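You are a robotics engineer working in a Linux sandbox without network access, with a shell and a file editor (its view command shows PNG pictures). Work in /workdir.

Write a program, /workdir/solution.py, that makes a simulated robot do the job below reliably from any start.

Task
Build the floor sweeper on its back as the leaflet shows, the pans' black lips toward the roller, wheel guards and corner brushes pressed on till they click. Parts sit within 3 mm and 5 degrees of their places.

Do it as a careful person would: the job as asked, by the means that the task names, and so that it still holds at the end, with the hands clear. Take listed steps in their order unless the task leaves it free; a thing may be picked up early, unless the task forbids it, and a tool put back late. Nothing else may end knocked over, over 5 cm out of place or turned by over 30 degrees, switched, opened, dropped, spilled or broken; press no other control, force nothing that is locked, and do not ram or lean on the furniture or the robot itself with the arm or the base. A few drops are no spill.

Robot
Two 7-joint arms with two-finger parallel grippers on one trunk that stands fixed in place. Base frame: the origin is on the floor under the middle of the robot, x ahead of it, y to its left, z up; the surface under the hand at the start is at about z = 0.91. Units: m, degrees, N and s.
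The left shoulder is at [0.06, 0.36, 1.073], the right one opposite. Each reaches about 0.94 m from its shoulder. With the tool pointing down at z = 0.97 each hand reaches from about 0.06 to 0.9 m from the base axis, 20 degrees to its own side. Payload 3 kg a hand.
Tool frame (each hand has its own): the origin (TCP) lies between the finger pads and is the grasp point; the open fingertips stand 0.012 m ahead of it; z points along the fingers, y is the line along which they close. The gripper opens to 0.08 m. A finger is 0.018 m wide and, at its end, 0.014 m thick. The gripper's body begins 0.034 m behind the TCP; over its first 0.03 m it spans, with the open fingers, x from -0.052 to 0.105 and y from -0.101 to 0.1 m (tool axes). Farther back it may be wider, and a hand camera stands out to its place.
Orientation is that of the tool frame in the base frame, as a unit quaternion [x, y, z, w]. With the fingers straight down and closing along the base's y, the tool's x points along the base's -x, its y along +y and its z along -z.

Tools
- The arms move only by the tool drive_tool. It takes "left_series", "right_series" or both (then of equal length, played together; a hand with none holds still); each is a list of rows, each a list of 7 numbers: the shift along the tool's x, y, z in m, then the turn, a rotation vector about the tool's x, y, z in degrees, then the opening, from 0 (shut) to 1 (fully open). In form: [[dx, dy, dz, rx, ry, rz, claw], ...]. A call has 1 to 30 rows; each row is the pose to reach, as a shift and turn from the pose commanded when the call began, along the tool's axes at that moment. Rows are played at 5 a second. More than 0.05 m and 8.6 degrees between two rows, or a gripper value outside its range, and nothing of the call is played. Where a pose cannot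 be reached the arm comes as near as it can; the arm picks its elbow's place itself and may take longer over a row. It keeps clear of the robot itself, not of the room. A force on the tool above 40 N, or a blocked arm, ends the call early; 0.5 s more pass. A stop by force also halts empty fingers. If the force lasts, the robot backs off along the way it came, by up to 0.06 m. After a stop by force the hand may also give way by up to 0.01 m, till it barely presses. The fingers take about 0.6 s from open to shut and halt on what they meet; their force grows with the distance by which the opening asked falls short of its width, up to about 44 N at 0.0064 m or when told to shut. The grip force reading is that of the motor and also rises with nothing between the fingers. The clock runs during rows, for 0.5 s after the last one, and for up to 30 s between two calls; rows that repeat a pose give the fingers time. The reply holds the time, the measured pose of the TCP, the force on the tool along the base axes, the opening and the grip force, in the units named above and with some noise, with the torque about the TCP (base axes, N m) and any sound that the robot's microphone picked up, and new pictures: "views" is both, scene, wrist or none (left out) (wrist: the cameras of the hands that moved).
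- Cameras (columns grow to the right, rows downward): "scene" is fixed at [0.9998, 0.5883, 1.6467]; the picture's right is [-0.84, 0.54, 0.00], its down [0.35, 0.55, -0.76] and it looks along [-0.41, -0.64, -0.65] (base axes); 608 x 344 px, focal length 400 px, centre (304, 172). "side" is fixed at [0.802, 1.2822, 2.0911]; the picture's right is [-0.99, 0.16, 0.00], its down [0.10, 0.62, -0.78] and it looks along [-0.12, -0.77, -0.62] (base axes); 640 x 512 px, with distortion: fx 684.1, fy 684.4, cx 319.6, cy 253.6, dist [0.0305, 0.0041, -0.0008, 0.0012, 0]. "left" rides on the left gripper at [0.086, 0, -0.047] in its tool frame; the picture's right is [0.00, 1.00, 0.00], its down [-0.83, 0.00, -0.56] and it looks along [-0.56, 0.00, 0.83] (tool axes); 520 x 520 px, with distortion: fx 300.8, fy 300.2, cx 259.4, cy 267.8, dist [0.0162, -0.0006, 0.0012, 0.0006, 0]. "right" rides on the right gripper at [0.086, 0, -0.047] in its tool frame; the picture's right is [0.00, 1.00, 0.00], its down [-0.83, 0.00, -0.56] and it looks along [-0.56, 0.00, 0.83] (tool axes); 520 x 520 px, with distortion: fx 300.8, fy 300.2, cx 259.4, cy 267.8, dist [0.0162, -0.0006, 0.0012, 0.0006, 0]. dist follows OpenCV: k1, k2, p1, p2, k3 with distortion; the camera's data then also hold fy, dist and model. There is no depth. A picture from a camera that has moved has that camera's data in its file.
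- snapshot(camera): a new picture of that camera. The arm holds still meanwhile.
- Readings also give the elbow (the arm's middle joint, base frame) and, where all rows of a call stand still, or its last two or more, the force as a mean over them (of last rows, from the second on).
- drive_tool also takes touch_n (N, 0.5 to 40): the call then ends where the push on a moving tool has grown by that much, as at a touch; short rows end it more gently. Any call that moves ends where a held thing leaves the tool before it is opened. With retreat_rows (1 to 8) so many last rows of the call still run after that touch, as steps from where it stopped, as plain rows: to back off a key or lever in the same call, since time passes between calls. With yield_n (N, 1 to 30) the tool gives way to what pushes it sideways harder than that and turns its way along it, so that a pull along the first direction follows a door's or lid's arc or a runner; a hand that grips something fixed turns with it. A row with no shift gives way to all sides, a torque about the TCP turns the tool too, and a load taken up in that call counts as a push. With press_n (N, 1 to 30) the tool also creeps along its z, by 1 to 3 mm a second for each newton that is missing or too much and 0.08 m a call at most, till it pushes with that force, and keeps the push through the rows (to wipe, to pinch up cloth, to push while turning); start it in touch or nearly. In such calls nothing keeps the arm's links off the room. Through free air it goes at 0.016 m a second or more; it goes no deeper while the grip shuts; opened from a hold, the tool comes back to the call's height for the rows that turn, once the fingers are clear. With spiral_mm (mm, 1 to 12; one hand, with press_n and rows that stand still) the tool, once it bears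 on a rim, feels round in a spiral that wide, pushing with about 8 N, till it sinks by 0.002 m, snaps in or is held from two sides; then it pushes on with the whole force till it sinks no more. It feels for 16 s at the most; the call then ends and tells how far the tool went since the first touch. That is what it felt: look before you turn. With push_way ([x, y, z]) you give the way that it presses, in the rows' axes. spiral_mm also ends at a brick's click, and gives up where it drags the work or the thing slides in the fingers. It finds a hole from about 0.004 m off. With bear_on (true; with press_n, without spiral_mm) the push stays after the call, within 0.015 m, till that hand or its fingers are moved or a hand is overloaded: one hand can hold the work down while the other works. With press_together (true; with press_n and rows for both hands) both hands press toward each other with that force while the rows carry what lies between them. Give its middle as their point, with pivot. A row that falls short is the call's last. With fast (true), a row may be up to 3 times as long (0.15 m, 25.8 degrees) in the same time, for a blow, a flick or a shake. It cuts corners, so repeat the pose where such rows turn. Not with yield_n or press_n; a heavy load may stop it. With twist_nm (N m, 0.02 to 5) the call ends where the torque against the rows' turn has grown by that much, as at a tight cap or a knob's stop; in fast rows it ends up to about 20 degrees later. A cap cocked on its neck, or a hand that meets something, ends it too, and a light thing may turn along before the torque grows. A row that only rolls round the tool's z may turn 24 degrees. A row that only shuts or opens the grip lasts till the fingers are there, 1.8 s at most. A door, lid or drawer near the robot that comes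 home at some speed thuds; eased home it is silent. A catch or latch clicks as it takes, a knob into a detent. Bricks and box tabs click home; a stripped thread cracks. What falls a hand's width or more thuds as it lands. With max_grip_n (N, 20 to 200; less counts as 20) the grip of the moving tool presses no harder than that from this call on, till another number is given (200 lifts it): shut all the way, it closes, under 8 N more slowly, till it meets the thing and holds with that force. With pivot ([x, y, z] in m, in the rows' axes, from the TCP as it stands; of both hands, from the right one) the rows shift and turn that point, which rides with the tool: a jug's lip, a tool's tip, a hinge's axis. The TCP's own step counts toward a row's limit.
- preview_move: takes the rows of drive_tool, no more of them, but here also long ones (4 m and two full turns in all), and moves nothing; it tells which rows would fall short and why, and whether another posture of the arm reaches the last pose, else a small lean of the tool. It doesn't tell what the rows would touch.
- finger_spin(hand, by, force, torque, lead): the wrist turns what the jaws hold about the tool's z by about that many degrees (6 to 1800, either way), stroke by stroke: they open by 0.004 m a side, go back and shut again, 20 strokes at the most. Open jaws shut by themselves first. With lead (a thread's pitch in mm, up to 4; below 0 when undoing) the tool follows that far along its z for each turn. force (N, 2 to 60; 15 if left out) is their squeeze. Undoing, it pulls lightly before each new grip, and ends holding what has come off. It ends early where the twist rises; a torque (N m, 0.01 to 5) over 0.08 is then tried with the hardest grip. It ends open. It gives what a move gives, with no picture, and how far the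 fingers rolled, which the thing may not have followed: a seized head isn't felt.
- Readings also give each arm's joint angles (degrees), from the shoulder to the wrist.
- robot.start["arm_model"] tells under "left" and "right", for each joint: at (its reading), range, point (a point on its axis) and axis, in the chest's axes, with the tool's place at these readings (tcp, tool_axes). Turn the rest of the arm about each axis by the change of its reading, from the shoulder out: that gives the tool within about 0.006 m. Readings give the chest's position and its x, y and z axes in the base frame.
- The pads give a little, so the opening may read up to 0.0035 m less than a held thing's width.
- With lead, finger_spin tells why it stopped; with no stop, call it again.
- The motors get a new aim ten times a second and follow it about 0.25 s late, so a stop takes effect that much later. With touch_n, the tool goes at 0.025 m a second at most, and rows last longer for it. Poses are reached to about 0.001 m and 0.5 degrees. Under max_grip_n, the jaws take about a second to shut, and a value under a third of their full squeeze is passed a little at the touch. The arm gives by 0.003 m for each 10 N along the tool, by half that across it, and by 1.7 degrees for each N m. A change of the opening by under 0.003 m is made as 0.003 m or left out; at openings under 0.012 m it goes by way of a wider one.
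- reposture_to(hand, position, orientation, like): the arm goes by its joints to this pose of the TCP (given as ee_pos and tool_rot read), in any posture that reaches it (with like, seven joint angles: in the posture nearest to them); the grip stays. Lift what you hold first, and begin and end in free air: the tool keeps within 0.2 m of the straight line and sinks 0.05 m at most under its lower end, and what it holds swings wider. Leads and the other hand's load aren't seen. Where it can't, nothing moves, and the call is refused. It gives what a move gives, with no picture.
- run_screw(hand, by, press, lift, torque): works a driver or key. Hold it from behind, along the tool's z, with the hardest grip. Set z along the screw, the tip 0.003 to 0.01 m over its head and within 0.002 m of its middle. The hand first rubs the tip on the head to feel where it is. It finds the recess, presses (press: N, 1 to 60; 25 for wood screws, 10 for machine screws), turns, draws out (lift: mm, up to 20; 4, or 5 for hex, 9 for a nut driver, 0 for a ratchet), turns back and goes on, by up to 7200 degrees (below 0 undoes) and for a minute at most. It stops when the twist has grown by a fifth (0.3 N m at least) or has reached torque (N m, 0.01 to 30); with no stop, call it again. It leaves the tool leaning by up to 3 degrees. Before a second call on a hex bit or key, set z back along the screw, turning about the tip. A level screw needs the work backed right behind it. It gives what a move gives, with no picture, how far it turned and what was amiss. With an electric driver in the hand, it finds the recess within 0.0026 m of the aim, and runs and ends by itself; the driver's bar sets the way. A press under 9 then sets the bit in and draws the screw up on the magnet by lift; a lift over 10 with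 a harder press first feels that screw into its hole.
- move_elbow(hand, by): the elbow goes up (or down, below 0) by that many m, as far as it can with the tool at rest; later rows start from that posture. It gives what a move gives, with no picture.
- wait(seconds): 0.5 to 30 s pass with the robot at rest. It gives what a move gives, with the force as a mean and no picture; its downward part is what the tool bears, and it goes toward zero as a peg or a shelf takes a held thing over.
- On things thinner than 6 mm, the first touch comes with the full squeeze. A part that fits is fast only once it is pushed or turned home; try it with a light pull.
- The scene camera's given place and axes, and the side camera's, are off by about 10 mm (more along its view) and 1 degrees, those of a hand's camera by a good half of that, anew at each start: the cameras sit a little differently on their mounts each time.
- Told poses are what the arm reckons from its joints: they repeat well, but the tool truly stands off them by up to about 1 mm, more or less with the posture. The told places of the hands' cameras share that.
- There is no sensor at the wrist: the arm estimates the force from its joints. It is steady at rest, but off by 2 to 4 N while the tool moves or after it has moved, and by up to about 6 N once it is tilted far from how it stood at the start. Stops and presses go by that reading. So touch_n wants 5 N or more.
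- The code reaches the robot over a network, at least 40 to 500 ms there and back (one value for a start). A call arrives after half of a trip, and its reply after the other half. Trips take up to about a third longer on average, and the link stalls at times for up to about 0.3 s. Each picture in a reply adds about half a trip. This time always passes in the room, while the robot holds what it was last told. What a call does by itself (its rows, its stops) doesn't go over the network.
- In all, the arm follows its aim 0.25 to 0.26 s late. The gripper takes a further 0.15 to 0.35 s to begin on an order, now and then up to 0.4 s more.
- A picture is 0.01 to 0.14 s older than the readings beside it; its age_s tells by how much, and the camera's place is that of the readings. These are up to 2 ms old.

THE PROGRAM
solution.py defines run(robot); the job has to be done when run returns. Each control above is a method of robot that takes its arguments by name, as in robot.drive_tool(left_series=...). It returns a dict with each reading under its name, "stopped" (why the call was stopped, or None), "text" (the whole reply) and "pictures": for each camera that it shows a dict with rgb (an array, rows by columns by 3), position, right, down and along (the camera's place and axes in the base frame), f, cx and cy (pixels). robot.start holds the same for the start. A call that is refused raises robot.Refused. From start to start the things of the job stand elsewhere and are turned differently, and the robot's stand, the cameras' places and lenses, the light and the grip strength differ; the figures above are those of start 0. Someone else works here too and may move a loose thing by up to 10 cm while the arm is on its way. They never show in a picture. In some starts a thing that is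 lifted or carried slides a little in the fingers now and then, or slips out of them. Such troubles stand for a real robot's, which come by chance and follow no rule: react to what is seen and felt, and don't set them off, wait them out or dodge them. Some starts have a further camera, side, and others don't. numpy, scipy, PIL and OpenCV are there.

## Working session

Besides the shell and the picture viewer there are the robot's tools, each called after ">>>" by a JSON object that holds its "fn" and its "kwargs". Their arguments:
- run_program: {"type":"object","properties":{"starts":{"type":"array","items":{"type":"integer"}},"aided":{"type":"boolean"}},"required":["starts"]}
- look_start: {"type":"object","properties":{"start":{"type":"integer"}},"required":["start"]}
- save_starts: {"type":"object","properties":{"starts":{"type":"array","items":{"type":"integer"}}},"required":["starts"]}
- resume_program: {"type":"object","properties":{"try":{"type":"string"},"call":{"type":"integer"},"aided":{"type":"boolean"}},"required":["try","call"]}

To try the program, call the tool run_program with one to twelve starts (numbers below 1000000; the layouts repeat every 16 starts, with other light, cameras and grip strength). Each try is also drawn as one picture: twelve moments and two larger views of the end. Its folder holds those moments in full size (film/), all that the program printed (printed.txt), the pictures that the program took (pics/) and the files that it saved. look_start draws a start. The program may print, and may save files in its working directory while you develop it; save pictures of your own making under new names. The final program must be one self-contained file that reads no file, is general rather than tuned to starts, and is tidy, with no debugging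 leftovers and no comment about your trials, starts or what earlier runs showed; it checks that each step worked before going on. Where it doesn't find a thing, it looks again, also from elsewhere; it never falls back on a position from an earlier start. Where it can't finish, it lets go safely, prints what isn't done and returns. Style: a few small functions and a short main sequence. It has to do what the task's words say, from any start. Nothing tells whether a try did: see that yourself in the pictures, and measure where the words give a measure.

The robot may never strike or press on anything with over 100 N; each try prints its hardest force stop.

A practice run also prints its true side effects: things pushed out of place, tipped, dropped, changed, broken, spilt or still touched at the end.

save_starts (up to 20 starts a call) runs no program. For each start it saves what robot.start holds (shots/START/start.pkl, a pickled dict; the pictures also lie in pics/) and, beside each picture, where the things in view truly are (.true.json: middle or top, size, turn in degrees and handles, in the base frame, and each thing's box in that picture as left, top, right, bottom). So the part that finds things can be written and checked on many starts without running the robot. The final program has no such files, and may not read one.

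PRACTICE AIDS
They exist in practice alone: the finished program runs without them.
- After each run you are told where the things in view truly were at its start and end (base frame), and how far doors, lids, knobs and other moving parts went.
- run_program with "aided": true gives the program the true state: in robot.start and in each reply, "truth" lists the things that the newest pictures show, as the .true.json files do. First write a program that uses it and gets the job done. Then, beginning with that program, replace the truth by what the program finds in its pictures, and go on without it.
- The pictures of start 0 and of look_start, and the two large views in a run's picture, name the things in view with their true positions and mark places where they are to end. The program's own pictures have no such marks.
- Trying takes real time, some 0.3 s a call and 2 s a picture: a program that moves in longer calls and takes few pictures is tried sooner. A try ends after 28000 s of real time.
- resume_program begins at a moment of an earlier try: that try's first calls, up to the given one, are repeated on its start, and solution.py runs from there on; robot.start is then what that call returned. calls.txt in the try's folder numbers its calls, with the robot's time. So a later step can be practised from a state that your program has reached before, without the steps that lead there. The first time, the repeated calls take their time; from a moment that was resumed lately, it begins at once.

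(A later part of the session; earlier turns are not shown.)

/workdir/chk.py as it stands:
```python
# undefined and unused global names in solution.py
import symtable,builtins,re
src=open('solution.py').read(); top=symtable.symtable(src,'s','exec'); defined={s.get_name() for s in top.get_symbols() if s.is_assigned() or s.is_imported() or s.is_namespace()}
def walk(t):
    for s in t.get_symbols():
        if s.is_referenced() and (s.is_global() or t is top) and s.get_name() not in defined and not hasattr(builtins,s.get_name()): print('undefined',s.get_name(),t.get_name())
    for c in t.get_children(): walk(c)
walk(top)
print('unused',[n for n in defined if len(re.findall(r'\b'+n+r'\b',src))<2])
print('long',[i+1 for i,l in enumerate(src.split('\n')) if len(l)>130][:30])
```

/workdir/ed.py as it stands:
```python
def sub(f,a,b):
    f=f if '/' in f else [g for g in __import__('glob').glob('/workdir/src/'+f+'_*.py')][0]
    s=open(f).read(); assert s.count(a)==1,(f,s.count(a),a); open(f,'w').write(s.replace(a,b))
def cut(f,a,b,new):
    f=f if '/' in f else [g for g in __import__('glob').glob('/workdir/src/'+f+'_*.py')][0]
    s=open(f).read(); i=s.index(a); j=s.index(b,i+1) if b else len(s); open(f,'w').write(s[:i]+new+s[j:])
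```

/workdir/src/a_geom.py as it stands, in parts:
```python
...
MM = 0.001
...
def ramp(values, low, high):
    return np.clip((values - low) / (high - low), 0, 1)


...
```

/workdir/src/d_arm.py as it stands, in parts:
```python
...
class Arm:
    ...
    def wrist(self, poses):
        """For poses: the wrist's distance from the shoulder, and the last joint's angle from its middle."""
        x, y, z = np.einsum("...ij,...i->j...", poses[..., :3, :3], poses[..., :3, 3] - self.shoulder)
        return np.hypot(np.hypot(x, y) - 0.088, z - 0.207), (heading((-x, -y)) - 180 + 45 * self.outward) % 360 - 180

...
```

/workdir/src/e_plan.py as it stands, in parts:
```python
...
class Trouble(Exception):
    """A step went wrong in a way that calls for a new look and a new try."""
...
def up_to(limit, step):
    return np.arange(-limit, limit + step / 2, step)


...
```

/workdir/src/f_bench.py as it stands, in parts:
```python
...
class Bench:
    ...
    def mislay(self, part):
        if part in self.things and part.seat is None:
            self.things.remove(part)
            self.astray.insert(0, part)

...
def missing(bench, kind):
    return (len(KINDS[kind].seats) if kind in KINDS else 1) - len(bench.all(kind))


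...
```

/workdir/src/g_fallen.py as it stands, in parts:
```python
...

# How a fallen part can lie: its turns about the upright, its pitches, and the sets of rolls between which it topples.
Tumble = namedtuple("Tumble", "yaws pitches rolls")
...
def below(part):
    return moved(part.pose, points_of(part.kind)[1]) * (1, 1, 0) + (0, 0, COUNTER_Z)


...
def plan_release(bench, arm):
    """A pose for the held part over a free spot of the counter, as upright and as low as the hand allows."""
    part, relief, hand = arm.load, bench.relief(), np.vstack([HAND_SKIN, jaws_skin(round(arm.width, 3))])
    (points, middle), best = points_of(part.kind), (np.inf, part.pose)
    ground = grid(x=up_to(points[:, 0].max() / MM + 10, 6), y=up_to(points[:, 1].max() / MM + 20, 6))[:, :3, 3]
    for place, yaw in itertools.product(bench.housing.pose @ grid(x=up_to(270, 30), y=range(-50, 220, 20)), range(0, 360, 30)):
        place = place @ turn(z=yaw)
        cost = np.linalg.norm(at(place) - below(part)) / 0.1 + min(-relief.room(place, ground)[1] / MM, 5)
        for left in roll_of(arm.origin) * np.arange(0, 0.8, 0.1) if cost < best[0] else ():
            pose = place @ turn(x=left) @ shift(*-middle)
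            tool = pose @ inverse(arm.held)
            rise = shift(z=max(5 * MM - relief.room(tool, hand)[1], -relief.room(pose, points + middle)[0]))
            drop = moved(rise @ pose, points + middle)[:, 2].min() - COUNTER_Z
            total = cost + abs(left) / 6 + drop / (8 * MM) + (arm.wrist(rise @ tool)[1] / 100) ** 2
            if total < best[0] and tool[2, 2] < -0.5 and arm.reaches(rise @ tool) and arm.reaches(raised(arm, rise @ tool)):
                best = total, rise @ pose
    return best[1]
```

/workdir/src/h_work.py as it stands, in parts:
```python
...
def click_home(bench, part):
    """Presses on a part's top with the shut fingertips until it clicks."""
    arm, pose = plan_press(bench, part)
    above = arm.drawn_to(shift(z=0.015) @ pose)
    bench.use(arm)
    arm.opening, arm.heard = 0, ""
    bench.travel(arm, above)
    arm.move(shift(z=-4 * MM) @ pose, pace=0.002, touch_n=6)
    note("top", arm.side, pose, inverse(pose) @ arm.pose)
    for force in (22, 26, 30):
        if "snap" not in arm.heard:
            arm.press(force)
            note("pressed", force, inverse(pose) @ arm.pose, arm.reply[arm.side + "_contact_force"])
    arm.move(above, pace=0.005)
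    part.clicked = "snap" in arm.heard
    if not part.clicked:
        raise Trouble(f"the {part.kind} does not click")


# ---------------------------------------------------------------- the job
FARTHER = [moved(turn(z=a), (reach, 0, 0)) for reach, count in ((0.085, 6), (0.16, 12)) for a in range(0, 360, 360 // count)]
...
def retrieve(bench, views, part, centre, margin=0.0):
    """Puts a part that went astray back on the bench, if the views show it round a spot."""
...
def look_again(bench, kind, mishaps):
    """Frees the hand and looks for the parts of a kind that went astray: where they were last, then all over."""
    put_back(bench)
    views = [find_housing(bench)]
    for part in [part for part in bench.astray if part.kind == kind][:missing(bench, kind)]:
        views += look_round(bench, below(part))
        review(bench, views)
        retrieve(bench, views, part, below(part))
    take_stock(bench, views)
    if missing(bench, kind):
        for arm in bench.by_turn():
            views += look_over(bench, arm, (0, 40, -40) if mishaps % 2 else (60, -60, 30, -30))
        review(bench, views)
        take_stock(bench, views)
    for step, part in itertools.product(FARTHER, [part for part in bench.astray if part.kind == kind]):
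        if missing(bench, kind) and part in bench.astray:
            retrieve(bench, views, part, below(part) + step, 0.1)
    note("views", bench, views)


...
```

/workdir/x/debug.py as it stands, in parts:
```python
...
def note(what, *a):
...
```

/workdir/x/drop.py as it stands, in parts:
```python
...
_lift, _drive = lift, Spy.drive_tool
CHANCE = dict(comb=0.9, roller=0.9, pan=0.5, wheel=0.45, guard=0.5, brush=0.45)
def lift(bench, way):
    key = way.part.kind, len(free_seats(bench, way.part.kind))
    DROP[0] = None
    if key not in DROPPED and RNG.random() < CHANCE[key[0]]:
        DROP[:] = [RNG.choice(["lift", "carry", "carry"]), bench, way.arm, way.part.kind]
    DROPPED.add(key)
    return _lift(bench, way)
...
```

```bash
cd /workdir; export OMP_NUM_THREADS=1
python3 - <<'E'
from ed import *
cut('g','# How a fallen part can lie','ASKEW =','''# How a fallen part can lie: its turns about the upright, its pitches, the sets of rolls between which it topples,
# and the roll from which it surely settles the right way up.
Tumble = namedtuple("Tumble", "yaws pitches rolls steady")
TUMBLES = {
    "comb": Tumble(up_to(42, 3), up_to(42, 3), [[-30, 0, 30], [90], [180], [270]], 40),
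    "roller": Tumble(up_to(60, 4), up_to(32, 4), [[0]], 180),
    "pan": Tumble(up_to(40, 4), up_to(32, 4), [up_to(30, 7.5), [80, 90, 100], [145, 160], [205, 220], [260, 270, 280]], 35),
    "wheel": Tumble(range(0, 360, 15), [0], [[0], [20, 30, 40], [50, 58, 66], [75, 85]], 0),
    "guard": Tumble(up_to(40, 4), up_to(40, 8), [up_to(20, 4)], 45),
    "brush": Tumble(range(0, 360, 15), [0], [[0, 12, 24], [65, 77, 90], [135, 150], [170]], 25),
}
''')
sub('g','''            total = cost + abs(left) / 6 + drop / (8 * MM) + (arm.wrist(rise @ tool)[1] / 100) ** 2
''','''            total = cost + drop / (8 * MM) + (arm.wrist(rise @ tool)[1] / 100) ** 2
            total += abs(left) / 20 + 8 * ramp(abs(left) - TUMBLES[part.kind].steady, 0, 20)
''')
cut('h','''    for step, part in itertools.product(FARTHER''','''    note("views", bench, views)
''','''    for part in [part for part in bench.astray if part.kind == kind]:
        for step in FARTHER[:6 if kind in ("comb", "pan", "guard") else None]:
            if missing(bench, kind) and part in bench.astray:
                retrieve(bench, views, part, below(part) + step, 0.1)
    bench.astray = [part for part in bench.astray if part.kind != kind]
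''')
sub('h','''    if not part.clicked:
        raise Trouble(f"the {part.kind} does not click")''','''    if not part.clicked:
        part.seat = None
        bench.mislay(part)
        raise Trouble(f"the {part.kind} does not click")''')
sub('x/drop.py','CHANCE = dict(comb=0.9, roller=0.9, pan=0.5, wheel=0.45, guard=0.5, brush=0.45)','CHANCE = dict(comb=0.6, roller=0.6, pan=0.35, wheel=0.3, guard=0.35, brush=0.3)')
sub('x/drop.py','RNG.choice(["lift", "carry", "carry"])','"carry"')
E
sed -n '/^def look_again/,/^def unfinished/p' src/h_work.py; ./build.sh x/debug.py x/drop.py; python3 chk.py | head -20; timeout 500 python3 t32.py comb
```

```text
def look_again(bench, kind, mishaps):
    """Frees the hand and looks for the parts of a kind that went astray: where they were last, then all over."""
    put_back(bench)
    views = [find_housing(bench)]
    for part in [part for part in bench.astray if part.kind == kind][:missing(bench, kind)]:
        views += look_round(bench, below(part))
        review(bench, views)
        retrieve(bench, views, part, below(part))
    take_stock(bench, views)
    if missing(bench, kind):
        for arm in bench.by_turn():
            views += look_over(bench, arm, (0, 40, -40) if mishaps % 2 else (60, -60, 30, -30))
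        review(bench, views)
        take_stock(bench, views)
    for part in [part for part in bench.astray if part.kind == kind]:
        for step in FARTHER[:6 if kind in ("comb", "pan", "guard") else None]:
            if missing(bench, kind) and part in bench.astray:
                retrieve(bench, views, part, below(part) + step, 0.1)
    bench.astray = [part for part in bench.astray if part.kind != kind]
    note("views", bench, views)


def unfinished(bench):
1868 solution.py
undefined self top
undefined pose top
undefined c top
undefined d top
undefined upper top
unused ['time']
long [200, 331, 793, 1259, 1274, 1322, 1773, 1774, 1779, 1782, 1792, 1794, 1795, 1798, 1800, 1802, 1804, 1814, 1820, 1852]
comb 55 k31 at [-178   62   28] r30 p16 -> fit left cost 6.6 w 11.5 skew 0 lean 27 9s
comb 56 k30 at [-29   0  29] r-23 p-15 -> fit left cost 5.0 w 11.5 skew 0 lean 24 5s
comb 57 k29 at [-267   53    4] r0 p0 -> fit left cost 18.8 w 11.5 skew 0 lean 21 11s
comb 61 k32 at [-46  37  34] r87 p18 -> rescue left cost 0.3 w 9.0 skew 0 lean 3 | release at [-30 170  60] roll 43 drop 53 lean 49 13s 14s
```

>>> {"fn": "run_program", "kwargs": {"starts": [64,65,66,67,69,71,74,75,76,77], "aided": true}}

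```text
start 64: the program ran to its end; ended at 1375 s after 531 calls; force stops 0; side effects: none; picture: runs/020_start64/film.png
truly, at the start (base frame, m): red sweeper housing middle [0.655, -0.087, 0.934], turned -135.0 degrees; yellow comb middle [0.878, 0.051, 0.914], turned -135.0 degrees; brush roller middle [0.926, 0.001, 0.94], turned -125.0 degrees; grey dust pan middle [0.748, 0.162, 0.934], turned -132.0 degrees; grey dust pan middle [0.851, 0.102, 0.934], turned -134.0 degrees; sweeper wheel middle [0.317, -0.248, 0.942], turned -135.0 degrees; sweeper wheel middle [0.37, -0.302, 0.942], turned -135.0 degrees; sweeper wheel middle [0.424, -0.356, 0.942], turned -135.0 degrees; sweeper wheel middle [0.477, -0.41, 0.942], turned -135.0 degrees; black wheel guard middle [0.49, -0.173, 0.917], turned -136.0 degrees; black wheel guard middle [0.434, -0.24, 0.917], turned -139.0 degrees; corner brush middle [0.827, -0.151, 0.922], turned 18.0 degrees; corner brush middle [0.694, -0.296, 0.922], turned 76.0 degrees; corner brush middle [0.594, -0.341, 0.922], turned 177.0 degrees; corner brush middle [0.591, -0.504, 0.922], turned 22.0 degrees; sweeper leaflet middle [0.821, -0.372, 1.043], turned -135.0 degrees
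truly, at the end (base frame, m): red sweeper housing middle [0.653, -0.09, 0.934], turned -135.0 degrees; yellow comb middle [0.654, -0.089, 0.918], turned -135.0 degrees; brush roller middle [0.654, -0.089, 0.945], turned -135.0 degrees; grey dust pan middle [0.695, -0.131, 0.938], turned -135.0 degrees; grey dust pan middle [0.835, 0.141, 0.939], turned 142.0 degrees; sweeper wheel middle [0.538, -0.123, 0.942], turned -135.0 degrees; sweeper wheel middle [0.687, 0.026, 0.942], turned -135.0 degrees; sweeper wheel middle [0.769, -0.056, 0.942], turned -135.0 degrees; sweeper wheel middle [0.619, -0.206, 0.942], turned 45.0 degrees; black wheel guard middle [0.728, -0.015, 0.957], turned -135.0 degrees; black wheel guard middle [0.578, -0.164, 0.957], turned -135.0 degrees; corner brush middle [0.809, -0.097, 0.954], turned 23.0 degrees; corner brush middle [0.498, -0.082, 0.954], turned -136.0 degrees; corner brush middle [0.647, 0.066, 0.954], turned -148.0 degrees; corner brush middle [0.66, -0.245, 0.954], turned 113.0 degrees; wheel rack middle [0.397, -0.328, 0.928], turned -135.0 degrees
truly, parts that move: top sink unit drawer slides from 0 (shut) to 475 (open) mm: 0 at the start, 0 to 0 on the way, 0 at the end
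looking again: the left arm was stopped on its way: the held thing left the tool
looking again: no pan is to be seen
looking again: no pan is to be seen
looking again: no pan is to be seen
looking again: no pan is to be seen
looking again: no pan is to be seen
looking again: no pan is to be seen
looking again: the left arm was stopped on its way: the held thing left the tool
looking again: the wheel had to be laid down anew
the sweeper is built

start 65: the program ran to its end; ended at 994 s after 429 calls; force stops 0; side effects: none; picture: runs/020_start65/film.png
truly, at the start (base frame, m): red sweeper housing middle [0.637, 0.072, 0.934], turned -133.0 degrees; yellow comb middle [0.86, 0.204, 0.914], turned -121.0 degrees; brush roller middle [0.954, 0.109, 0.94], turned -113.0 degrees; grey dust pan middle [0.755, 0.331, 0.934], turned -135.0 degrees; grey dust pan middle [0.808, 0.27, 0.934], turned 41.0 degrees; sweeper wheel middle [0.343, -0.122, 0.942], turned -134.0 degrees; sweeper wheel middle [0.398, -0.174, 0.942], turned -134.0 degrees; sweeper wheel middle [0.453, -0.227, 0.942], turned -134.0 degrees; sweeper wheel middle [0.508, -0.279, 0.942], turned -134.0 degrees; black wheel guard middle [0.508, -0.044, 0.917], turned -133.0 degrees; black wheel guard middle [0.445, -0.086, 0.917], turned -132.0 degrees; corner brush middle [0.635, -0.189, 0.922], turned -176.0 degrees; corner brush middle [0.582, -0.157, 0.922], turned 50.0 degrees; corner brush middle [0.749, -0.057, 0.922], turned -71.0 degrees; corner brush middle [0.543, -0.212, 0.922], turned 22.0 degrees; wheel rack middle [0.426, -0.201, 0.928], turned -134.0 degrees
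truly, at the end (base frame, m): red sweeper housing middle [0.64, 0.071, 0.934], turned -133.0 degrees; yellow comb middle [0.64, 0.071, 0.918], turned -133.0 degrees; brush roller middle [0.64, 0.071, 0.945], turned -133.0 degrees; grey dust pan middle [0.682, 0.031, 0.938], turned -133.0 degrees; grey dust pan middle [0.598, 0.112, 0.938], turned 47.0 degrees; sweeper wheel middle [0.61, -0.045, 0.942], turned -133.0 degrees; sweeper wheel middle [0.671, 0.187, 0.942], turned -133.0 degrees; sweeper wheel middle [0.755, 0.108, 0.942], turned -133.0 degrees; sweeper wheel middle [0.526, 0.034, 0.942], turned -133.0 degrees; black wheel guard middle [0.712, 0.148, 0.957], turned -134.0 degrees; black wheel guard middle [0.567, -0.006, 0.957], turned -133.0 degrees; corner brush middle [0.628, 0.226, 0.954], turned -170.0 degrees; corner brush middle [0.484, 0.074, 0.954], turned -171.0 degrees; corner brush middle [0.795, 0.068, 0.954], turned -37.0 degrees; corner brush middle [0.651, -0.084, 0.954], turned 79.0 degrees
truly, parts that move: top sink unit drawer slides from 0 (shut) to 475 (open) mm: 0 at the start, 0 to 0 on the way, 0 at the end
looking again: the roller is not where it was
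looking again: the left arm was stopped on its way: the held thing left the tool
looking again: the left arm was stopped on its way: the held thing left the tool
looking again: the brush is not where it was
the sweeper is built

start 66: the program ran to its end; ended at 1462 s after 537 calls; force stops 0; side effects: none; picture: runs/020_start66/film.png
truly, at the start (base frame, m): red sweeper housing middle [0.662, 0.002, 0.934], turned -134.0 degrees; yellow comb middle [0.766, -0.135, 0.914], turned -141.0 degrees; brush roller middle [0.909, 0.099, 0.94], turned -115.0 degrees; grey dust pan middle [0.756, 0.235, 0.934], turned -129.0 degrees; grey dust pan middle [0.827, 0.173, 0.934], turned -135.0 degrees; sweeper wheel middle [0.352, -0.198, 0.942], turned -135.0 degrees; sweeper wheel middle [0.406, -0.251, 0.942], turned -135.0 degrees; sweeper wheel middle [0.46, -0.305, 0.942], turned -135.0 degrees; sweeper wheel middle [0.514, -0.359, 0.942], turned -135.0 degrees; black wheel guard middle [0.52, -0.121, 0.917], turned -125.0 degrees; black wheel guard middle [0.437, -0.166, 0.917], turned -142.0 degrees; corner brush middle [0.614, -0.265, 0.922], turned 114.0 degrees; corner brush middle [0.657, -0.429, 0.922], turned 7.0 degrees; corner brush middle [0.677, -0.227, 0.922], turned 136.0 degrees; corner brush middle [0.554, -0.294, 0.922], turned 160.0 degrees; wheel rack middle [0.433, -0.279, 0.928], turned -135.0 degrees
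truly, at the end (base frame, m): red sweeper housing middle [0.659, -0.001, 0.934], turned -134.0 degrees; yellow comb middle [0.659, 0.0, 0.918], turned -134.0 degrees; brush roller middle [0.659, 0.0, 0.945], turned -134.0 degrees; grey dust pan middle [0.7, -0.041, 0.938], turned -134.0 degrees; grey dust pan middle [0.617, 0.04, 0.938], turned 46.0 degrees; sweeper wheel middle [0.691, 0.115, 0.942], turned -134.0 degrees; sweeper wheel middle [0.543, -0.036, 0.942], turned -134.0 degrees; sweeper wheel middle [0.774, 0.034, 0.942], turned -135.0 degrees; sweeper wheel middle [0.626, -0.117, 0.942], turned 46.0 degrees; black wheel guard middle [0.585, -0.076, 0.957], turned -134.0 degrees; black wheel guard middle [0.538, -0.111, 0.917], turned 48.0 degrees; corner brush middle [0.814, -0.006, 0.954], turned -158.0 degrees; corner brush middle [0.503, 0.005, 0.954], turned 109.0 degrees; corner brush middle [0.668, -0.156, 0.954], turned -80.0 degrees; corner brush middle [0.65, 0.155, 0.954], turned -127.0 degrees
truly, parts that move: top sink unit drawer slides from 0 (shut) to 475 (open) mm: 0 at the start, 0 to 0 on the way, 0 at the end
looking again: the left arm was stopped on its way: the held thing left the tool
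looking again: the left arm was stopped on its way: the held thing left the tool
looking again: the fingers missed the guard
looking again: no guard is to be seen
looking again: the hand did not get down to the guard: stopped in row 11 (left hand): the force on the tool changed by as much as was asked; the commanded pose now lies on the row's line, as far along as the tool got
looking again: the fingers missed the guard
looking again: the guard is not where it was
looking again: the guard is not where it was
looking again: the fingers missed the guard
looking again: no guard is to be seen
looking again: the right arm was stopped on its way: the held thing left the tool
the sweeper is built

start 67: the program ran to its end; ended at 1681 s after 578 calls; force stops 0; side effects: none; picture: runs/020_start67/film.png
truly, at the start (base frame, m): red sweeper housing middle [0.634, 0.001, 0.934], turned -137.0 degrees; yellow comb middle [0.877, 0.141, 0.914], turned -137.0 degrees; brush roller middle [0.922, 0.023, 0.94], turned -139.0 degrees; grey dust pan middle [0.761, 0.238, 0.934], turned -127.0 degrees; grey dust pan middle [0.808, 0.16, 0.934], turned -136.0 degrees; sweeper wheel middle [0.34, -0.175, 0.942], turned -136.0 degrees; sweeper wheel middle [0.393, -0.23, 0.942], turned -136.0 degrees; sweeper wheel middle [0.446, -0.285, 0.942], turned -136.0 degrees; sweeper wheel middle [0.498, -0.34, 0.942], turned -136.0 degrees; black wheel guard middle [0.495, -0.102, 0.917], turned -134.0 degrees; black wheel guard middle [0.446, -0.161, 0.917], turned -129.0 degrees; corner brush middle [0.548, -0.257, 0.922], turned 162.0 degrees; corner brush middle [0.808, -0.108, 0.922], turned -144.0 degrees; corner brush middle [0.645, -0.239, 0.922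], turned -27.0 degrees; corner brush middle [0.572, -0.432, 0.922], turned -59.0 degrees; wheel rack middle [0.42, -0.258, 0.928], turned -136.0 degrees
truly, at the end (base frame, m): red sweeper housing middle [0.641, 0.054, 0.934], turned -134.0 degrees; brush roller middle [0.641, 0.055, 0.945], turned 45.0 degrees; grey dust pan middle [0.6, 0.095, 0.938], turned 45.0 degrees; grey dust pan middle [0.682, 0.013, 0.938], turned -134.0 degrees; sweeper wheel middle [0.609, -0.061, 0.942], turned -134.0 degrees; sweeper wheel middle [0.674, 0.171, 0.942], turned 46.0 degrees; sweeper wheel middle [0.757, 0.089, 0.942], turned -134.0 degrees; sweeper wheel middle [0.527, 0.019, 0.942], turned 45.0 degrees; black wheel guard middle [0.567, -0.021, 0.957], turned -135.0 degrees; black wheel guard middle [0.715, 0.129, 0.957], turned -134.0 degrees; corner brush middle [0.633, 0.21, 0.954], turned -133.0 degrees; corner brush middle [0.65, -0.101, 0.954], turned -24.0 degrees; corner brush middle [0.797, 0.048, 0.954], turned -31.0 degrees; corner brush middle [0.486, 0.06, 0.954], turned 39.0 degrees
truly, parts that move: top sink unit drawer slides from 0 (shut) to 475 (open) mm: 0 at the start, 0 to 0 on the way, 0 at the end; soap dispenser pump slides from 0 (shut) to 13 (open) mm: -0 at the start, -0 to -0 on the way, -0 at the end
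looking again: the left arm was stopped on its way: the held thing left the tool
looking again: the pan does not go in
looking again: the pan does not go in
looking again: the left arm was stopped on its way: the held thing left the tool
looking again: the left arm was stopped on its way: the held thing left the tool
looking again: the left arm was stopped on its way: the held thing left the tool
looking again: the brush had to be laid down anew
looking again: no hand gets at the brush
looking again: the brush had to be laid down anew
the sweeper is built

start 69: the program ran to its end; ended at 2665 s after 746 calls; force stops 0; side effects: none; picture: runs/020_start69/film.png
truly, at the start (base frame, m): red sweeper housing middle [0.581, -0.003, 0.934], turned -140.0 degrees; yellow comb middle [0.906, 0.006, 0.914], turned -126.0 degrees; brush roller middle [0.857, 0.073, 0.94], turned -135.0 degrees; grey dust pan middle [0.689, 0.237, 0.934], turned -134.0 degrees; grey dust pan middle [0.805, 0.136, 0.934], turned -131.0 degrees; sweeper wheel middle [0.271, -0.205, 0.942], turned -132.0 degrees; sweeper wheel middle [0.328, -0.256, 0.942], turned -132.0 degrees; sweeper wheel middle [0.385, -0.306, 0.942], turned -132.0 degrees; sweeper wheel middle [0.441, -0.357, 0.942], turned -132.0 degrees; black wheel guard middle [0.429, -0.112, 0.917], turned -129.0 degrees; black wheel guard middle [0.354, -0.157, 0.917], turned -140.0 degrees; corner brush middle [0.526, -0.206, 0.922], turned 43.0 degrees; corner brush middle [0.468, -0.255, 0.922], turned 38.0 degrees; corner brush middle [0.674, -0.163, 0.922], turned 112.0 degrees; corner brush middle [0.565, -0.255, 0.922], turned 53.0 degrees; sweeper leaflet middle [0.722, -0.325, 1.043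], turned -137.0 degrees
truly, at the end (base frame, m): red sweeper housing middle [0.584, -0.003, 0.934], turned -141.0 degrees; yellow comb middle [0.921, -0.006, 0.914], turned -137.0 degrees; brush roller middle [0.584, -0.003, 0.945], turned -141.0 degrees; grey dust pan middle [0.548, 0.042, 0.938], turned 39.0 degrees; grey dust pan middle [0.621, -0.048, 0.938], turned -141.0 degrees; sweeper wheel middle [0.628, 0.108, 0.942], turned 39.0 degrees; sweeper wheel middle [0.372, -0.223, 0.928], turned 13.0 degrees; sweeper wheel middle [0.702, 0.018, 0.942], turned -141.0 degrees; sweeper wheel middle [0.466, -0.025, 0.942], turned 40.0 degrees; black wheel guard middle [0.502, -0.07, 0.957], turned -141.0 degrees; black wheel guard middle [0.665, 0.064, 0.957], turned -141.0 degrees; corner brush middle [0.738, -0.026, 0.954], turned 51.0 degrees; corner brush middle [0.592, 0.152, 0.954], turned 91.0 degrees; corner brush middle [0.577, -0.051, 0.965], turned 90.0 degrees; corner brush middle [0.575, -0.159, 0.954], turned -158.0 degrees
truly, parts that move: top sink unit drawer slides from 0 (shut) to 475 (open) mm: 0 at the start, 0 to 0 on the way, 0 at the end; soap dispenser pump slides from 0 (shut) to 13 (open) mm: -0 at the start, -0 to -0 on the way, -0 at the end
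looking again: no hand gets at the comb
looking again: no hand gets at the comb
looking again: no hand gets at the comb
looking again: no hand gets at the comb
looking again: no hand gets at the comb
looking again: no hand gets at the comb
looking again: no hand gets at the comb
looking again: the left arm was stopped on its way: the held thing left the tool
looking again: the roller is not where it was
looking again: the roller is not where it was
looking again: the left arm was stopped on its way: the held thing left the tool
looking again: the pan is not where it was
looking again: the left arm was stopped on its way: the held thing left the tool
looking again: the wheel had to be laid down anew
looking again: the left arm was stopped on its way: the held thing left the tool
looking again: no hand gets at the wheel
looking again: no hand gets at the wheel
looking again: no hand gets at the wheel
looking again: no hand gets at the wheel
looking again: no hand gets at the wheel
looking again: no hand gets at the wheel
looking again: the right arm was stopped on its way: the held thing left the tool
looking again: the left arm was stopped on its way: the held thing left the tool
looking again: the right arm was stopped on its way: the held thing left the tool
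looking again: no hand gets at the brush
looking again: no hand gets at the brush
looking again: no hand gets at the brush
looking again: no hand gets at the brush
looking again: no hand gets at the brush
looking again: no hand gets at the brush
the sweeper is built

start 71: the program ran to its end; ended at 2020 s after 684 calls; force stops 0; side effects: none; picture: runs/020_start71/film.png
truly, at the start (base frame, m): red sweeper housing middle [0.615, 0.108, 0.934], turned -133.0 degrees; yellow comb middle [0.862, 0.23, 0.914], turned -131.0 degrees; brush roller middle [0.91, 0.162, 0.94], turned -124.0 degrees; grey dust pan middle [0.72, 0.341, 0.934], turned -133.0 degrees; grey dust pan middle [0.8, 0.283, 0.934], turned -128.0 degrees; sweeper wheel middle [0.314, -0.064, 0.942], turned -135.0 degrees; sweeper wheel middle [0.367, -0.118, 0.942], turned -135.0 degrees; sweeper wheel middle [0.42, -0.172, 0.942], turned -135.0 degrees; sweeper wheel middle [0.474, -0.226, 0.942], turned -135.0 degrees; black wheel guard middle [0.457, -0.006, 0.917], turned -135.0 degrees; black wheel guard middle [0.434, -0.084, 0.917], turned -135.0 degrees; corner brush middle [0.732, -0.03, 0.922], turned -69.0 degrees; corner brush middle [0.574, -0.204, 0.922], turned -147.0 degrees; corner brush middle [0.644, -0.123, 0.922], turned 67.0 degrees; corner brush middle [0.516, -0.315, 0.922], turned -25.0 degrees; wheel rack middle [0.394, -0.146, 0.928], turned -135.0 degrees
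truly, at the end (base frame, m): red sweeper housing middle [0.621, 0.109, 0.934], turned -133.0 degrees; yellow comb middle [0.622, 0.109, 0.918], turned 47.0 degrees; brush roller middle [0.621, 0.109, 0.945], turned -133.0 degrees; grey dust pan middle [0.579, 0.149, 0.938], turned 47.0 degrees; grey dust pan middle [0.664, 0.068, 0.938], turned -133.0 degrees; sweeper wheel middle [0.736, 0.145, 0.942], turned -133.0 degrees; sweeper wheel middle [0.591, -0.009, 0.942], turned -133.0 degrees; sweeper wheel middle [0.652, 0.225, 0.942], turned -133.0 degrees; sweeper wheel middle [0.506, 0.071, 0.942], turned 47.0 degrees; black wheel guard middle [0.549, 0.032, 0.957], turned -134.0 degrees; black wheel guard middle [0.498, -0.033, 0.917], turned 32.0 degrees; corner brush middle [0.777, 0.106, 0.954], turned -60.0 degrees; corner brush middle [0.633, -0.047, 0.954], turned 178.0 degrees; corner brush middle [0.605, -0.085, 0.925], turned 51.0 degrees; corner brush middle [0.465, 0.111, 0.954], turned 34.0 degrees
truly, parts that move: top sink unit drawer slides from 0 (shut) to 475 (open) mm: 0 at the start, 0 to 0 on the way, 0 at the end
looking again: the left arm was stopped on its way: the held thing left the tool
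looking again: the left arm was stopped on its way: the held thing left the tool
looking again: lifting the pan was stopped: stopped in row 7 (left hand): the held thing left the tool; the commanded pose is now the measured one
looking again: the left arm was stopped on its way: the held thing left the tool
looking again: lifting the wheel was stopped: stopped in row 8 (right hand): the held thing left the tool; the commanded pose is now the measured one
looking again: the wheel had to be laid down anew
looking again: the left arm was stopped on its way: the held thing left the tool
looking again: no guard is to be seen
looking again: no guard is to be seen
looking again: the guard is not where it was
looking again: the fingers missed the guard
looking again: the fingers missed the guard
looking again: the fingers missed the guard
looking again: the left arm was stopped on its way: the held thing left the tool
looking again: the brush had to be laid down anew
looking again: no hand gets at the brush
looking again: no hand gets at the brush
looking again: no hand gets at the brush
looking again: no hand gets at the brush
looking again: no hand gets at the brush
looking again: the left arm was stopped on its way: the held thing left the tool
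the sweeper is built

start 74: the program ran to its end; ended at 2020 s after 625 calls; force stops 0; side effects: none; picture: runs/020_start74/film.png
truly, at the start (base frame, m): red sweeper housing middle [0.643, 0.002, 0.934], turned -136.0 degrees; yellow comb middle [0.878, 0.121, 0.914], turned -135.0 degrees; brush roller middle [0.937, 0.06, 0.94], turned -118.0 degrees; grey dust pan middle [0.777, 0.241, 0.934], turned -141.0 degrees; grey dust pan middle [0.856, 0.183, 0.934], turned -136.0 degrees; sweeper wheel middle [0.343, -0.184, 0.942], turned -132.0 degrees; sweeper wheel middle [0.399, -0.235, 0.942], turned -132.0 degrees; sweeper wheel middle [0.456, -0.286, 0.942], turned -132.0 degrees; sweeper wheel middle [0.513, -0.336, 0.942], turned -132.0 degrees; black wheel guard middle [0.515, -0.128, 0.917], turned -136.0 degrees; black wheel guard middle [0.465, -0.176, 0.917], turned -137.0 degrees; corner brush middle [0.744, -0.161, 0.922], turned -33.0 degrees; corner brush middle [0.562, -0.281, 0.922], turned 9.0 degrees; corner brush middle [0.615, -0.319, 0.922], turned -42.0 degrees; corner brush middle [0.566, -0.415, 0.922], turned -38.0 degrees; wheel rack middle [0.428, -0.261, 0.928], turned -132.0 degrees
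truly, at the end (base frame, m): red sweeper housing middle [0.646, 0.006, 0.934], turned -136.0 degrees; yellow comb middle [0.646, 0.006, 0.918], turned -136.0 degrees; brush roller middle [0.647, 0.007, 0.945], turned 44.0 degrees; grey dust pan middle [0.606, 0.047, 0.938], turned 44.0 degrees; grey dust pan middle [0.687, -0.035, 0.938], turned -136.0 degrees; sweeper wheel middle [0.762, 0.038, 0.942], turned -136.0 degrees; sweeper wheel middle [0.681, 0.121, 0.942], turned -136.0 degrees; sweeper wheel middle [0.53, -0.026, 0.942], turned -136.0 degrees; sweeper wheel middle [0.61, -0.109, 0.942], turned -136.0 degrees; black wheel guard middle [0.57, -0.067, 0.957], turned -136.0 degrees; black wheel guard middle [0.722, 0.08, 0.957], turned -136.0 degrees; corner brush middle [0.641, 0.162, 0.954], turned -34.0 degrees; corner brush middle [0.392, -0.149, 0.922], turned 127.0 degrees; corner brush middle [0.491, 0.015, 0.954], turned 92.0 degrees; corner brush middle [0.651, -0.149, 0.954], turned 88.0 degrees
truly, parts that move: top sink unit drawer slides from 0 (shut) to 475 (open) mm: 0 at the start, 0 to 0 on the way, 0 at the end
looking again: the left arm was stopped on its way: the held thing left the tool
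looking again: the wheel had to be laid down anew
looking again: the right arm was stopped on its way: the held thing left the tool
looking again: the right arm was stopped on its way: the held thing left the tool
looking again: the right arm was stopped on its way: the held thing left the tool
looking again: the brush does not go in
looking again: the brush had to be laid down anew
looking again: the brush had to be laid down anew
looking again: the brush had to be laid down anew
looking again: the brush had to be laid down anew
looking again: the brush had to be laid down anew
looking again: the brush had to be laid down anew
the sweeper is built

start 75: the program ran to its end; ended at 1257 s after 450 calls; force stops 0; side effects: none; picture: runs/020_start75/film.png
truly, at the start (base frame, m): red sweeper housing middle [0.613, 0.096, 0.934], turned -131.0 degrees; yellow comb middle [0.831, 0.238, 0.914], turned -126.0 degrees; brush roller middle [0.874, 0.182, 0.94], turned -137.0 degrees; grey dust pan middle [0.75, 0.353, 0.934], turned -135.0 degrees; grey dust pan middle [0.782, 0.281, 0.934], turned -135.0 degrees; sweeper wheel middle [0.3, -0.062, 0.942], turned -134.0 degrees; sweeper wheel middle [0.355, -0.115, 0.942], turned -134.0 degrees; sweeper wheel middle [0.409, -0.168, 0.942], turned -134.0 degrees; sweeper wheel middle [0.464, -0.221, 0.942], turned -134.0 degrees; black wheel guard middle [0.49, -0.038, 0.917], turned -134.0 degrees; black wheel guard middle [0.421, -0.071, 0.917], turned -133.0 degrees; corner brush middle [0.76, -0.007, 0.922], turned 1.0 degrees; corner brush middle [0.518, -0.166, 0.922], turned 52.0 degrees; corner brush middle [0.716, -0.058, 0.922], turned 26.0 degrees; corner brush middle [0.577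, -0.196, 0.922], turned 138.0 degrees; wheel rack middle [0.383, -0.142, 0.928], turned -134.0 degrees
truly, at the end (base frame, m): red sweeper housing middle [0.623, 0.093, 0.934], turned -130.0 degrees; yellow comb middle [0.623, 0.093, 0.918], turned -130.0 degrees; brush roller middle [0.623, 0.093, 0.945], turned 49.0 degrees; grey dust pan middle [0.579, 0.131, 0.938], turned 50.0 degrees; grey dust pan middle [0.667, 0.055, 0.938], turned -130.0 degrees; sweeper wheel middle [0.735, 0.136, 0.942], turned -130.0 degrees; sweeper wheel middle [0.51, 0.05, 0.942], turned -130.0 degrees; sweeper wheel middle [0.598, -0.024, 0.942], turned -131.0 degrees; sweeper wheel middle [0.647, 0.21, 0.942], turned -130.0 degrees; black wheel guard middle [0.691, 0.173, 0.957], turned 49.0 degrees; black wheel guard middle [0.554, 0.013, 0.957], turned 49.0 degrees; corner brush middle [0.603, 0.247, 0.954], turned -3.0 degrees; corner brush middle [0.642, -0.062, 0.954], turned 127.0 degrees; corner brush middle [0.467, 0.088, 0.954], turned 21.0 degrees; corner brush middle [0.778, 0.098, 0.954], turned 132.0 degrees
truly, parts that move: top sink unit drawer slides from 0 (shut) to 475 (open) mm: 0 at the start, 0 to 0 on the way, 0 at the end
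looking again: the left arm was stopped on its way: the held thing left the tool
looking again: the pan is not where it was
looking again: the left arm was stopped on its way: the held thing left the tool
looking again: the left arm was stopped on its way: the held thing left the tool
looking again: the left arm was stopped on its way: the held thing left the tool
looking again: lifting the guard was stopped: stopped in row 8 (left hand): the held thing left the tool; the commanded pose is now the measured one
the sweeper is built

start 76: the program ran to its end; ended at 1565 s after 628 calls; force stops 0; side effects: none; picture: runs/020_start76/film.png
truly, at the start (base frame, m): red sweeper housing middle [0.462, 0.454, 0.934], turned -91.0 degrees; yellow comb middle [0.508, 0.726, 0.914], turned -87.0 degrees; brush roller middle [0.651, 0.683, 0.94], turned -93.0 degrees; grey dust pan middle [0.343, 0.695, 0.934], turned -84.0 degrees; grey dust pan middle [0.449, 0.705, 0.934], turned 92.0 degrees; sweeper wheel middle [0.379, 0.095, 0.942], turned -87.0 degrees; sweeper wheel middle [0.455, 0.099, 0.942], turned -87.0 degrees; sweeper wheel middle [0.531, 0.103, 0.942], turned -87.0 degrees; sweeper wheel middle [0.606, 0.108, 0.942], turned -87.0 degrees; black wheel guard middle [0.448, 0.283, 0.917], turned -87.0 degrees; black wheel guard middle [0.426, 0.199, 0.917], turned -84.0 degrees; corner brush middle [0.647, 0.357, 0.922], turned 90.0 degrees; corner brush middle [0.642, 0.21, 0.922], turned 132.0 degrees; corner brush middle [0.599, 0.271, 0.922], turned 3.0 degrees; corner brush middle [0.653, 0.469, 0.922], turned 113.0 degrees; wheel rack middle [0.493, 0.101, 0.928], turned -87.0 degrees
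truly, at the end (base frame, m): red sweeper housing middle [0.465, 0.452, 0.934], turned -90.0 degrees; yellow comb middle [0.465, 0.453, 0.918], turned -90.0 degrees; brush roller middle [0.466, 0.453, 0.945], turned -90.0 degrees; grey dust pan middle [0.523, 0.452, 0.938], turned -90.0 degrees; grey dust pan middle [0.407, 0.453, 0.938], turned 90.0 degrees; sweeper wheel middle [0.407, 0.347, 0.942], turned -90.0 degrees; sweeper wheel middle [0.523, 0.347, 0.942], turned -90.0 degrees; sweeper wheel middle [0.409, 0.558, 0.942], turned 90.0 degrees; sweeper wheel middle [0.524, 0.557, 0.942], turned -90.0 degrees; black wheel guard middle [0.448, 0.283, 0.917], turned -87.0 degrees; black wheel guard middle [0.429, 0.29, 0.931], turned 81.0 degrees; corner brush middle [0.349, 0.348, 0.954], turned 83.0 degrees; corner brush middle [0.579, 0.346, 0.954], turned 162.0 degrees; corner brush middle [0.581, 0.556, 0.954], turned 84.0 degrees; corner brush middle [0.351, 0.558, 0.954], turned 127.0 degrees
truly, parts that move: top sink unit drawer slides from 0 (shut) to 475 (open) mm: 0 at the start, 0 to 0 on the way, 0 at the end
looking again: the left arm was stopped on its way: the held thing left the tool
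looking again: the left arm was stopped on its way: the held thing left the tool
looking again: the left arm was stopped on its way: the held thing left the tool
looking again: the left arm was stopped on its way: the held thing left the tool
looking again: the fingers missed the guard
looking again: no guard is to be seen
looking again: no guard is to be seen
looking again: no guard is to be seen
looking again: no guard is to be seen
looking again: no guard is to be seen
looking again: no guard is to be seen
looking again: no guard is to be seen
looking again: no guard is to be seen
looking again: no guard is to be seen
looking again: no guard is to be seen
looking again: no guard is to be seen
looking again: the left arm was stopped on its way: it fell short
the sweeper is built

start 77: the program ran to its end; ended at 1608 s after 544 calls; force stops 0; side effects: none; picture: runs/020_start77/film.png
truly, at the start (base frame, m): red sweeper housing middle [0.598, 0.036, 0.934], turned -137.0 degrees; yellow comb middle [0.885, 0.065, 0.914], turned 49.0 degrees; brush roller middle [0.854, 0.132, 0.94], turned -130.0 degrees; grey dust pan middle [0.737, 0.288, 0.934], turned -121.0 degrees; grey dust pan middle [0.805, 0.204, 0.934], turned -132.0 degrees; sweeper wheel middle [0.31, -0.169, 0.942], turned -130.0 degrees; sweeper wheel middle [0.368, -0.219, 0.942], turned -130.0 degrees; sweeper wheel middle [0.426, -0.268, 0.942], turned -130.0 degrees; sweeper wheel middle [0.484, -0.317, 0.942], turned -130.0 degrees; black wheel guard middle [0.465, -0.08, 0.917], turned -136.0 degrees; black wheel guard middle [0.408, -0.116, 0.917], turned -136.0 degrees; corner brush middle [0.552, -0.282, 0.922], turned -19.0 degrees; corner brush middle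 [0.512, -0.224, 0.922], turned -146.0 degrees; corner brush middle [0.601, -0.235, 0.922], turned -53.0 degrees; corner brush middle [0.665, -0.165, 0.922], turned -41.0 degrees; wheel rack middle [0.397, -0.244, 0.928], turned -130.0 degrees
truly, at the end (base frame, m): red sweeper housing middle [0.598, 0.036, 0.934], turned -137.0 degrees; yellow comb middle [0.599, 0.036, 0.918], turned 43.0 degrees; brush roller middle [0.598, 0.036, 0.945], turned -137.0 degrees; grey dust pan middle [0.638, -0.006, 0.938], turned -137.0 degrees; grey dust pan middle [0.559, 0.078, 0.938], turned 43.0 degrees; sweeper wheel middle [0.562, -0.078, 0.942], turned -137.0 degrees; sweeper wheel middle [0.635, 0.15, 0.942], turned -137.0 degrees; sweeper wheel middle [0.715, 0.066, 0.942], turned -137.0 degrees; sweeper wheel middle [0.481, 0.006, 0.942], turned -137.0 degrees; black wheel guard middle [0.675, 0.108, 0.957], turned -136.0 degrees; black wheel guard middle [0.521, -0.037, 0.957], turned 43.0 degrees; corner brush middle [0.601, -0.12, 0.954], turned 80.0 degrees; corner brush middle [0.753, 0.024, 0.954], turned -102.0 degrees; corner brush middle [0.443, 0.047, 0.954], turned 105.0 degrees; corner brush middle [0.663, -0.064, 0.925], turned -32.0 degrees
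truly, parts that move: top sink unit drawer slides from 0 (shut) to 475 (open) mm: 0 at the start, 0 to 0 on the way, 0 at the end
looking again: the right arm was stopped on its way: the held thing left the tool
looking again: the left arm was stopped on its way: the held thing left the tool
looking again: the left arm was stopped on its way: the held thing left the tool
looking again: the right arm was stopped on its way: the held thing left the tool
looking again: the brush is not where it was
looking again: the brush had to be laid down anew
looking again: the brush had to be laid down anew
looking again: the brush had to be laid down anew
looking again: the brush is not where it was
looking again: no hand gets at the brush
the sweeper is built
```

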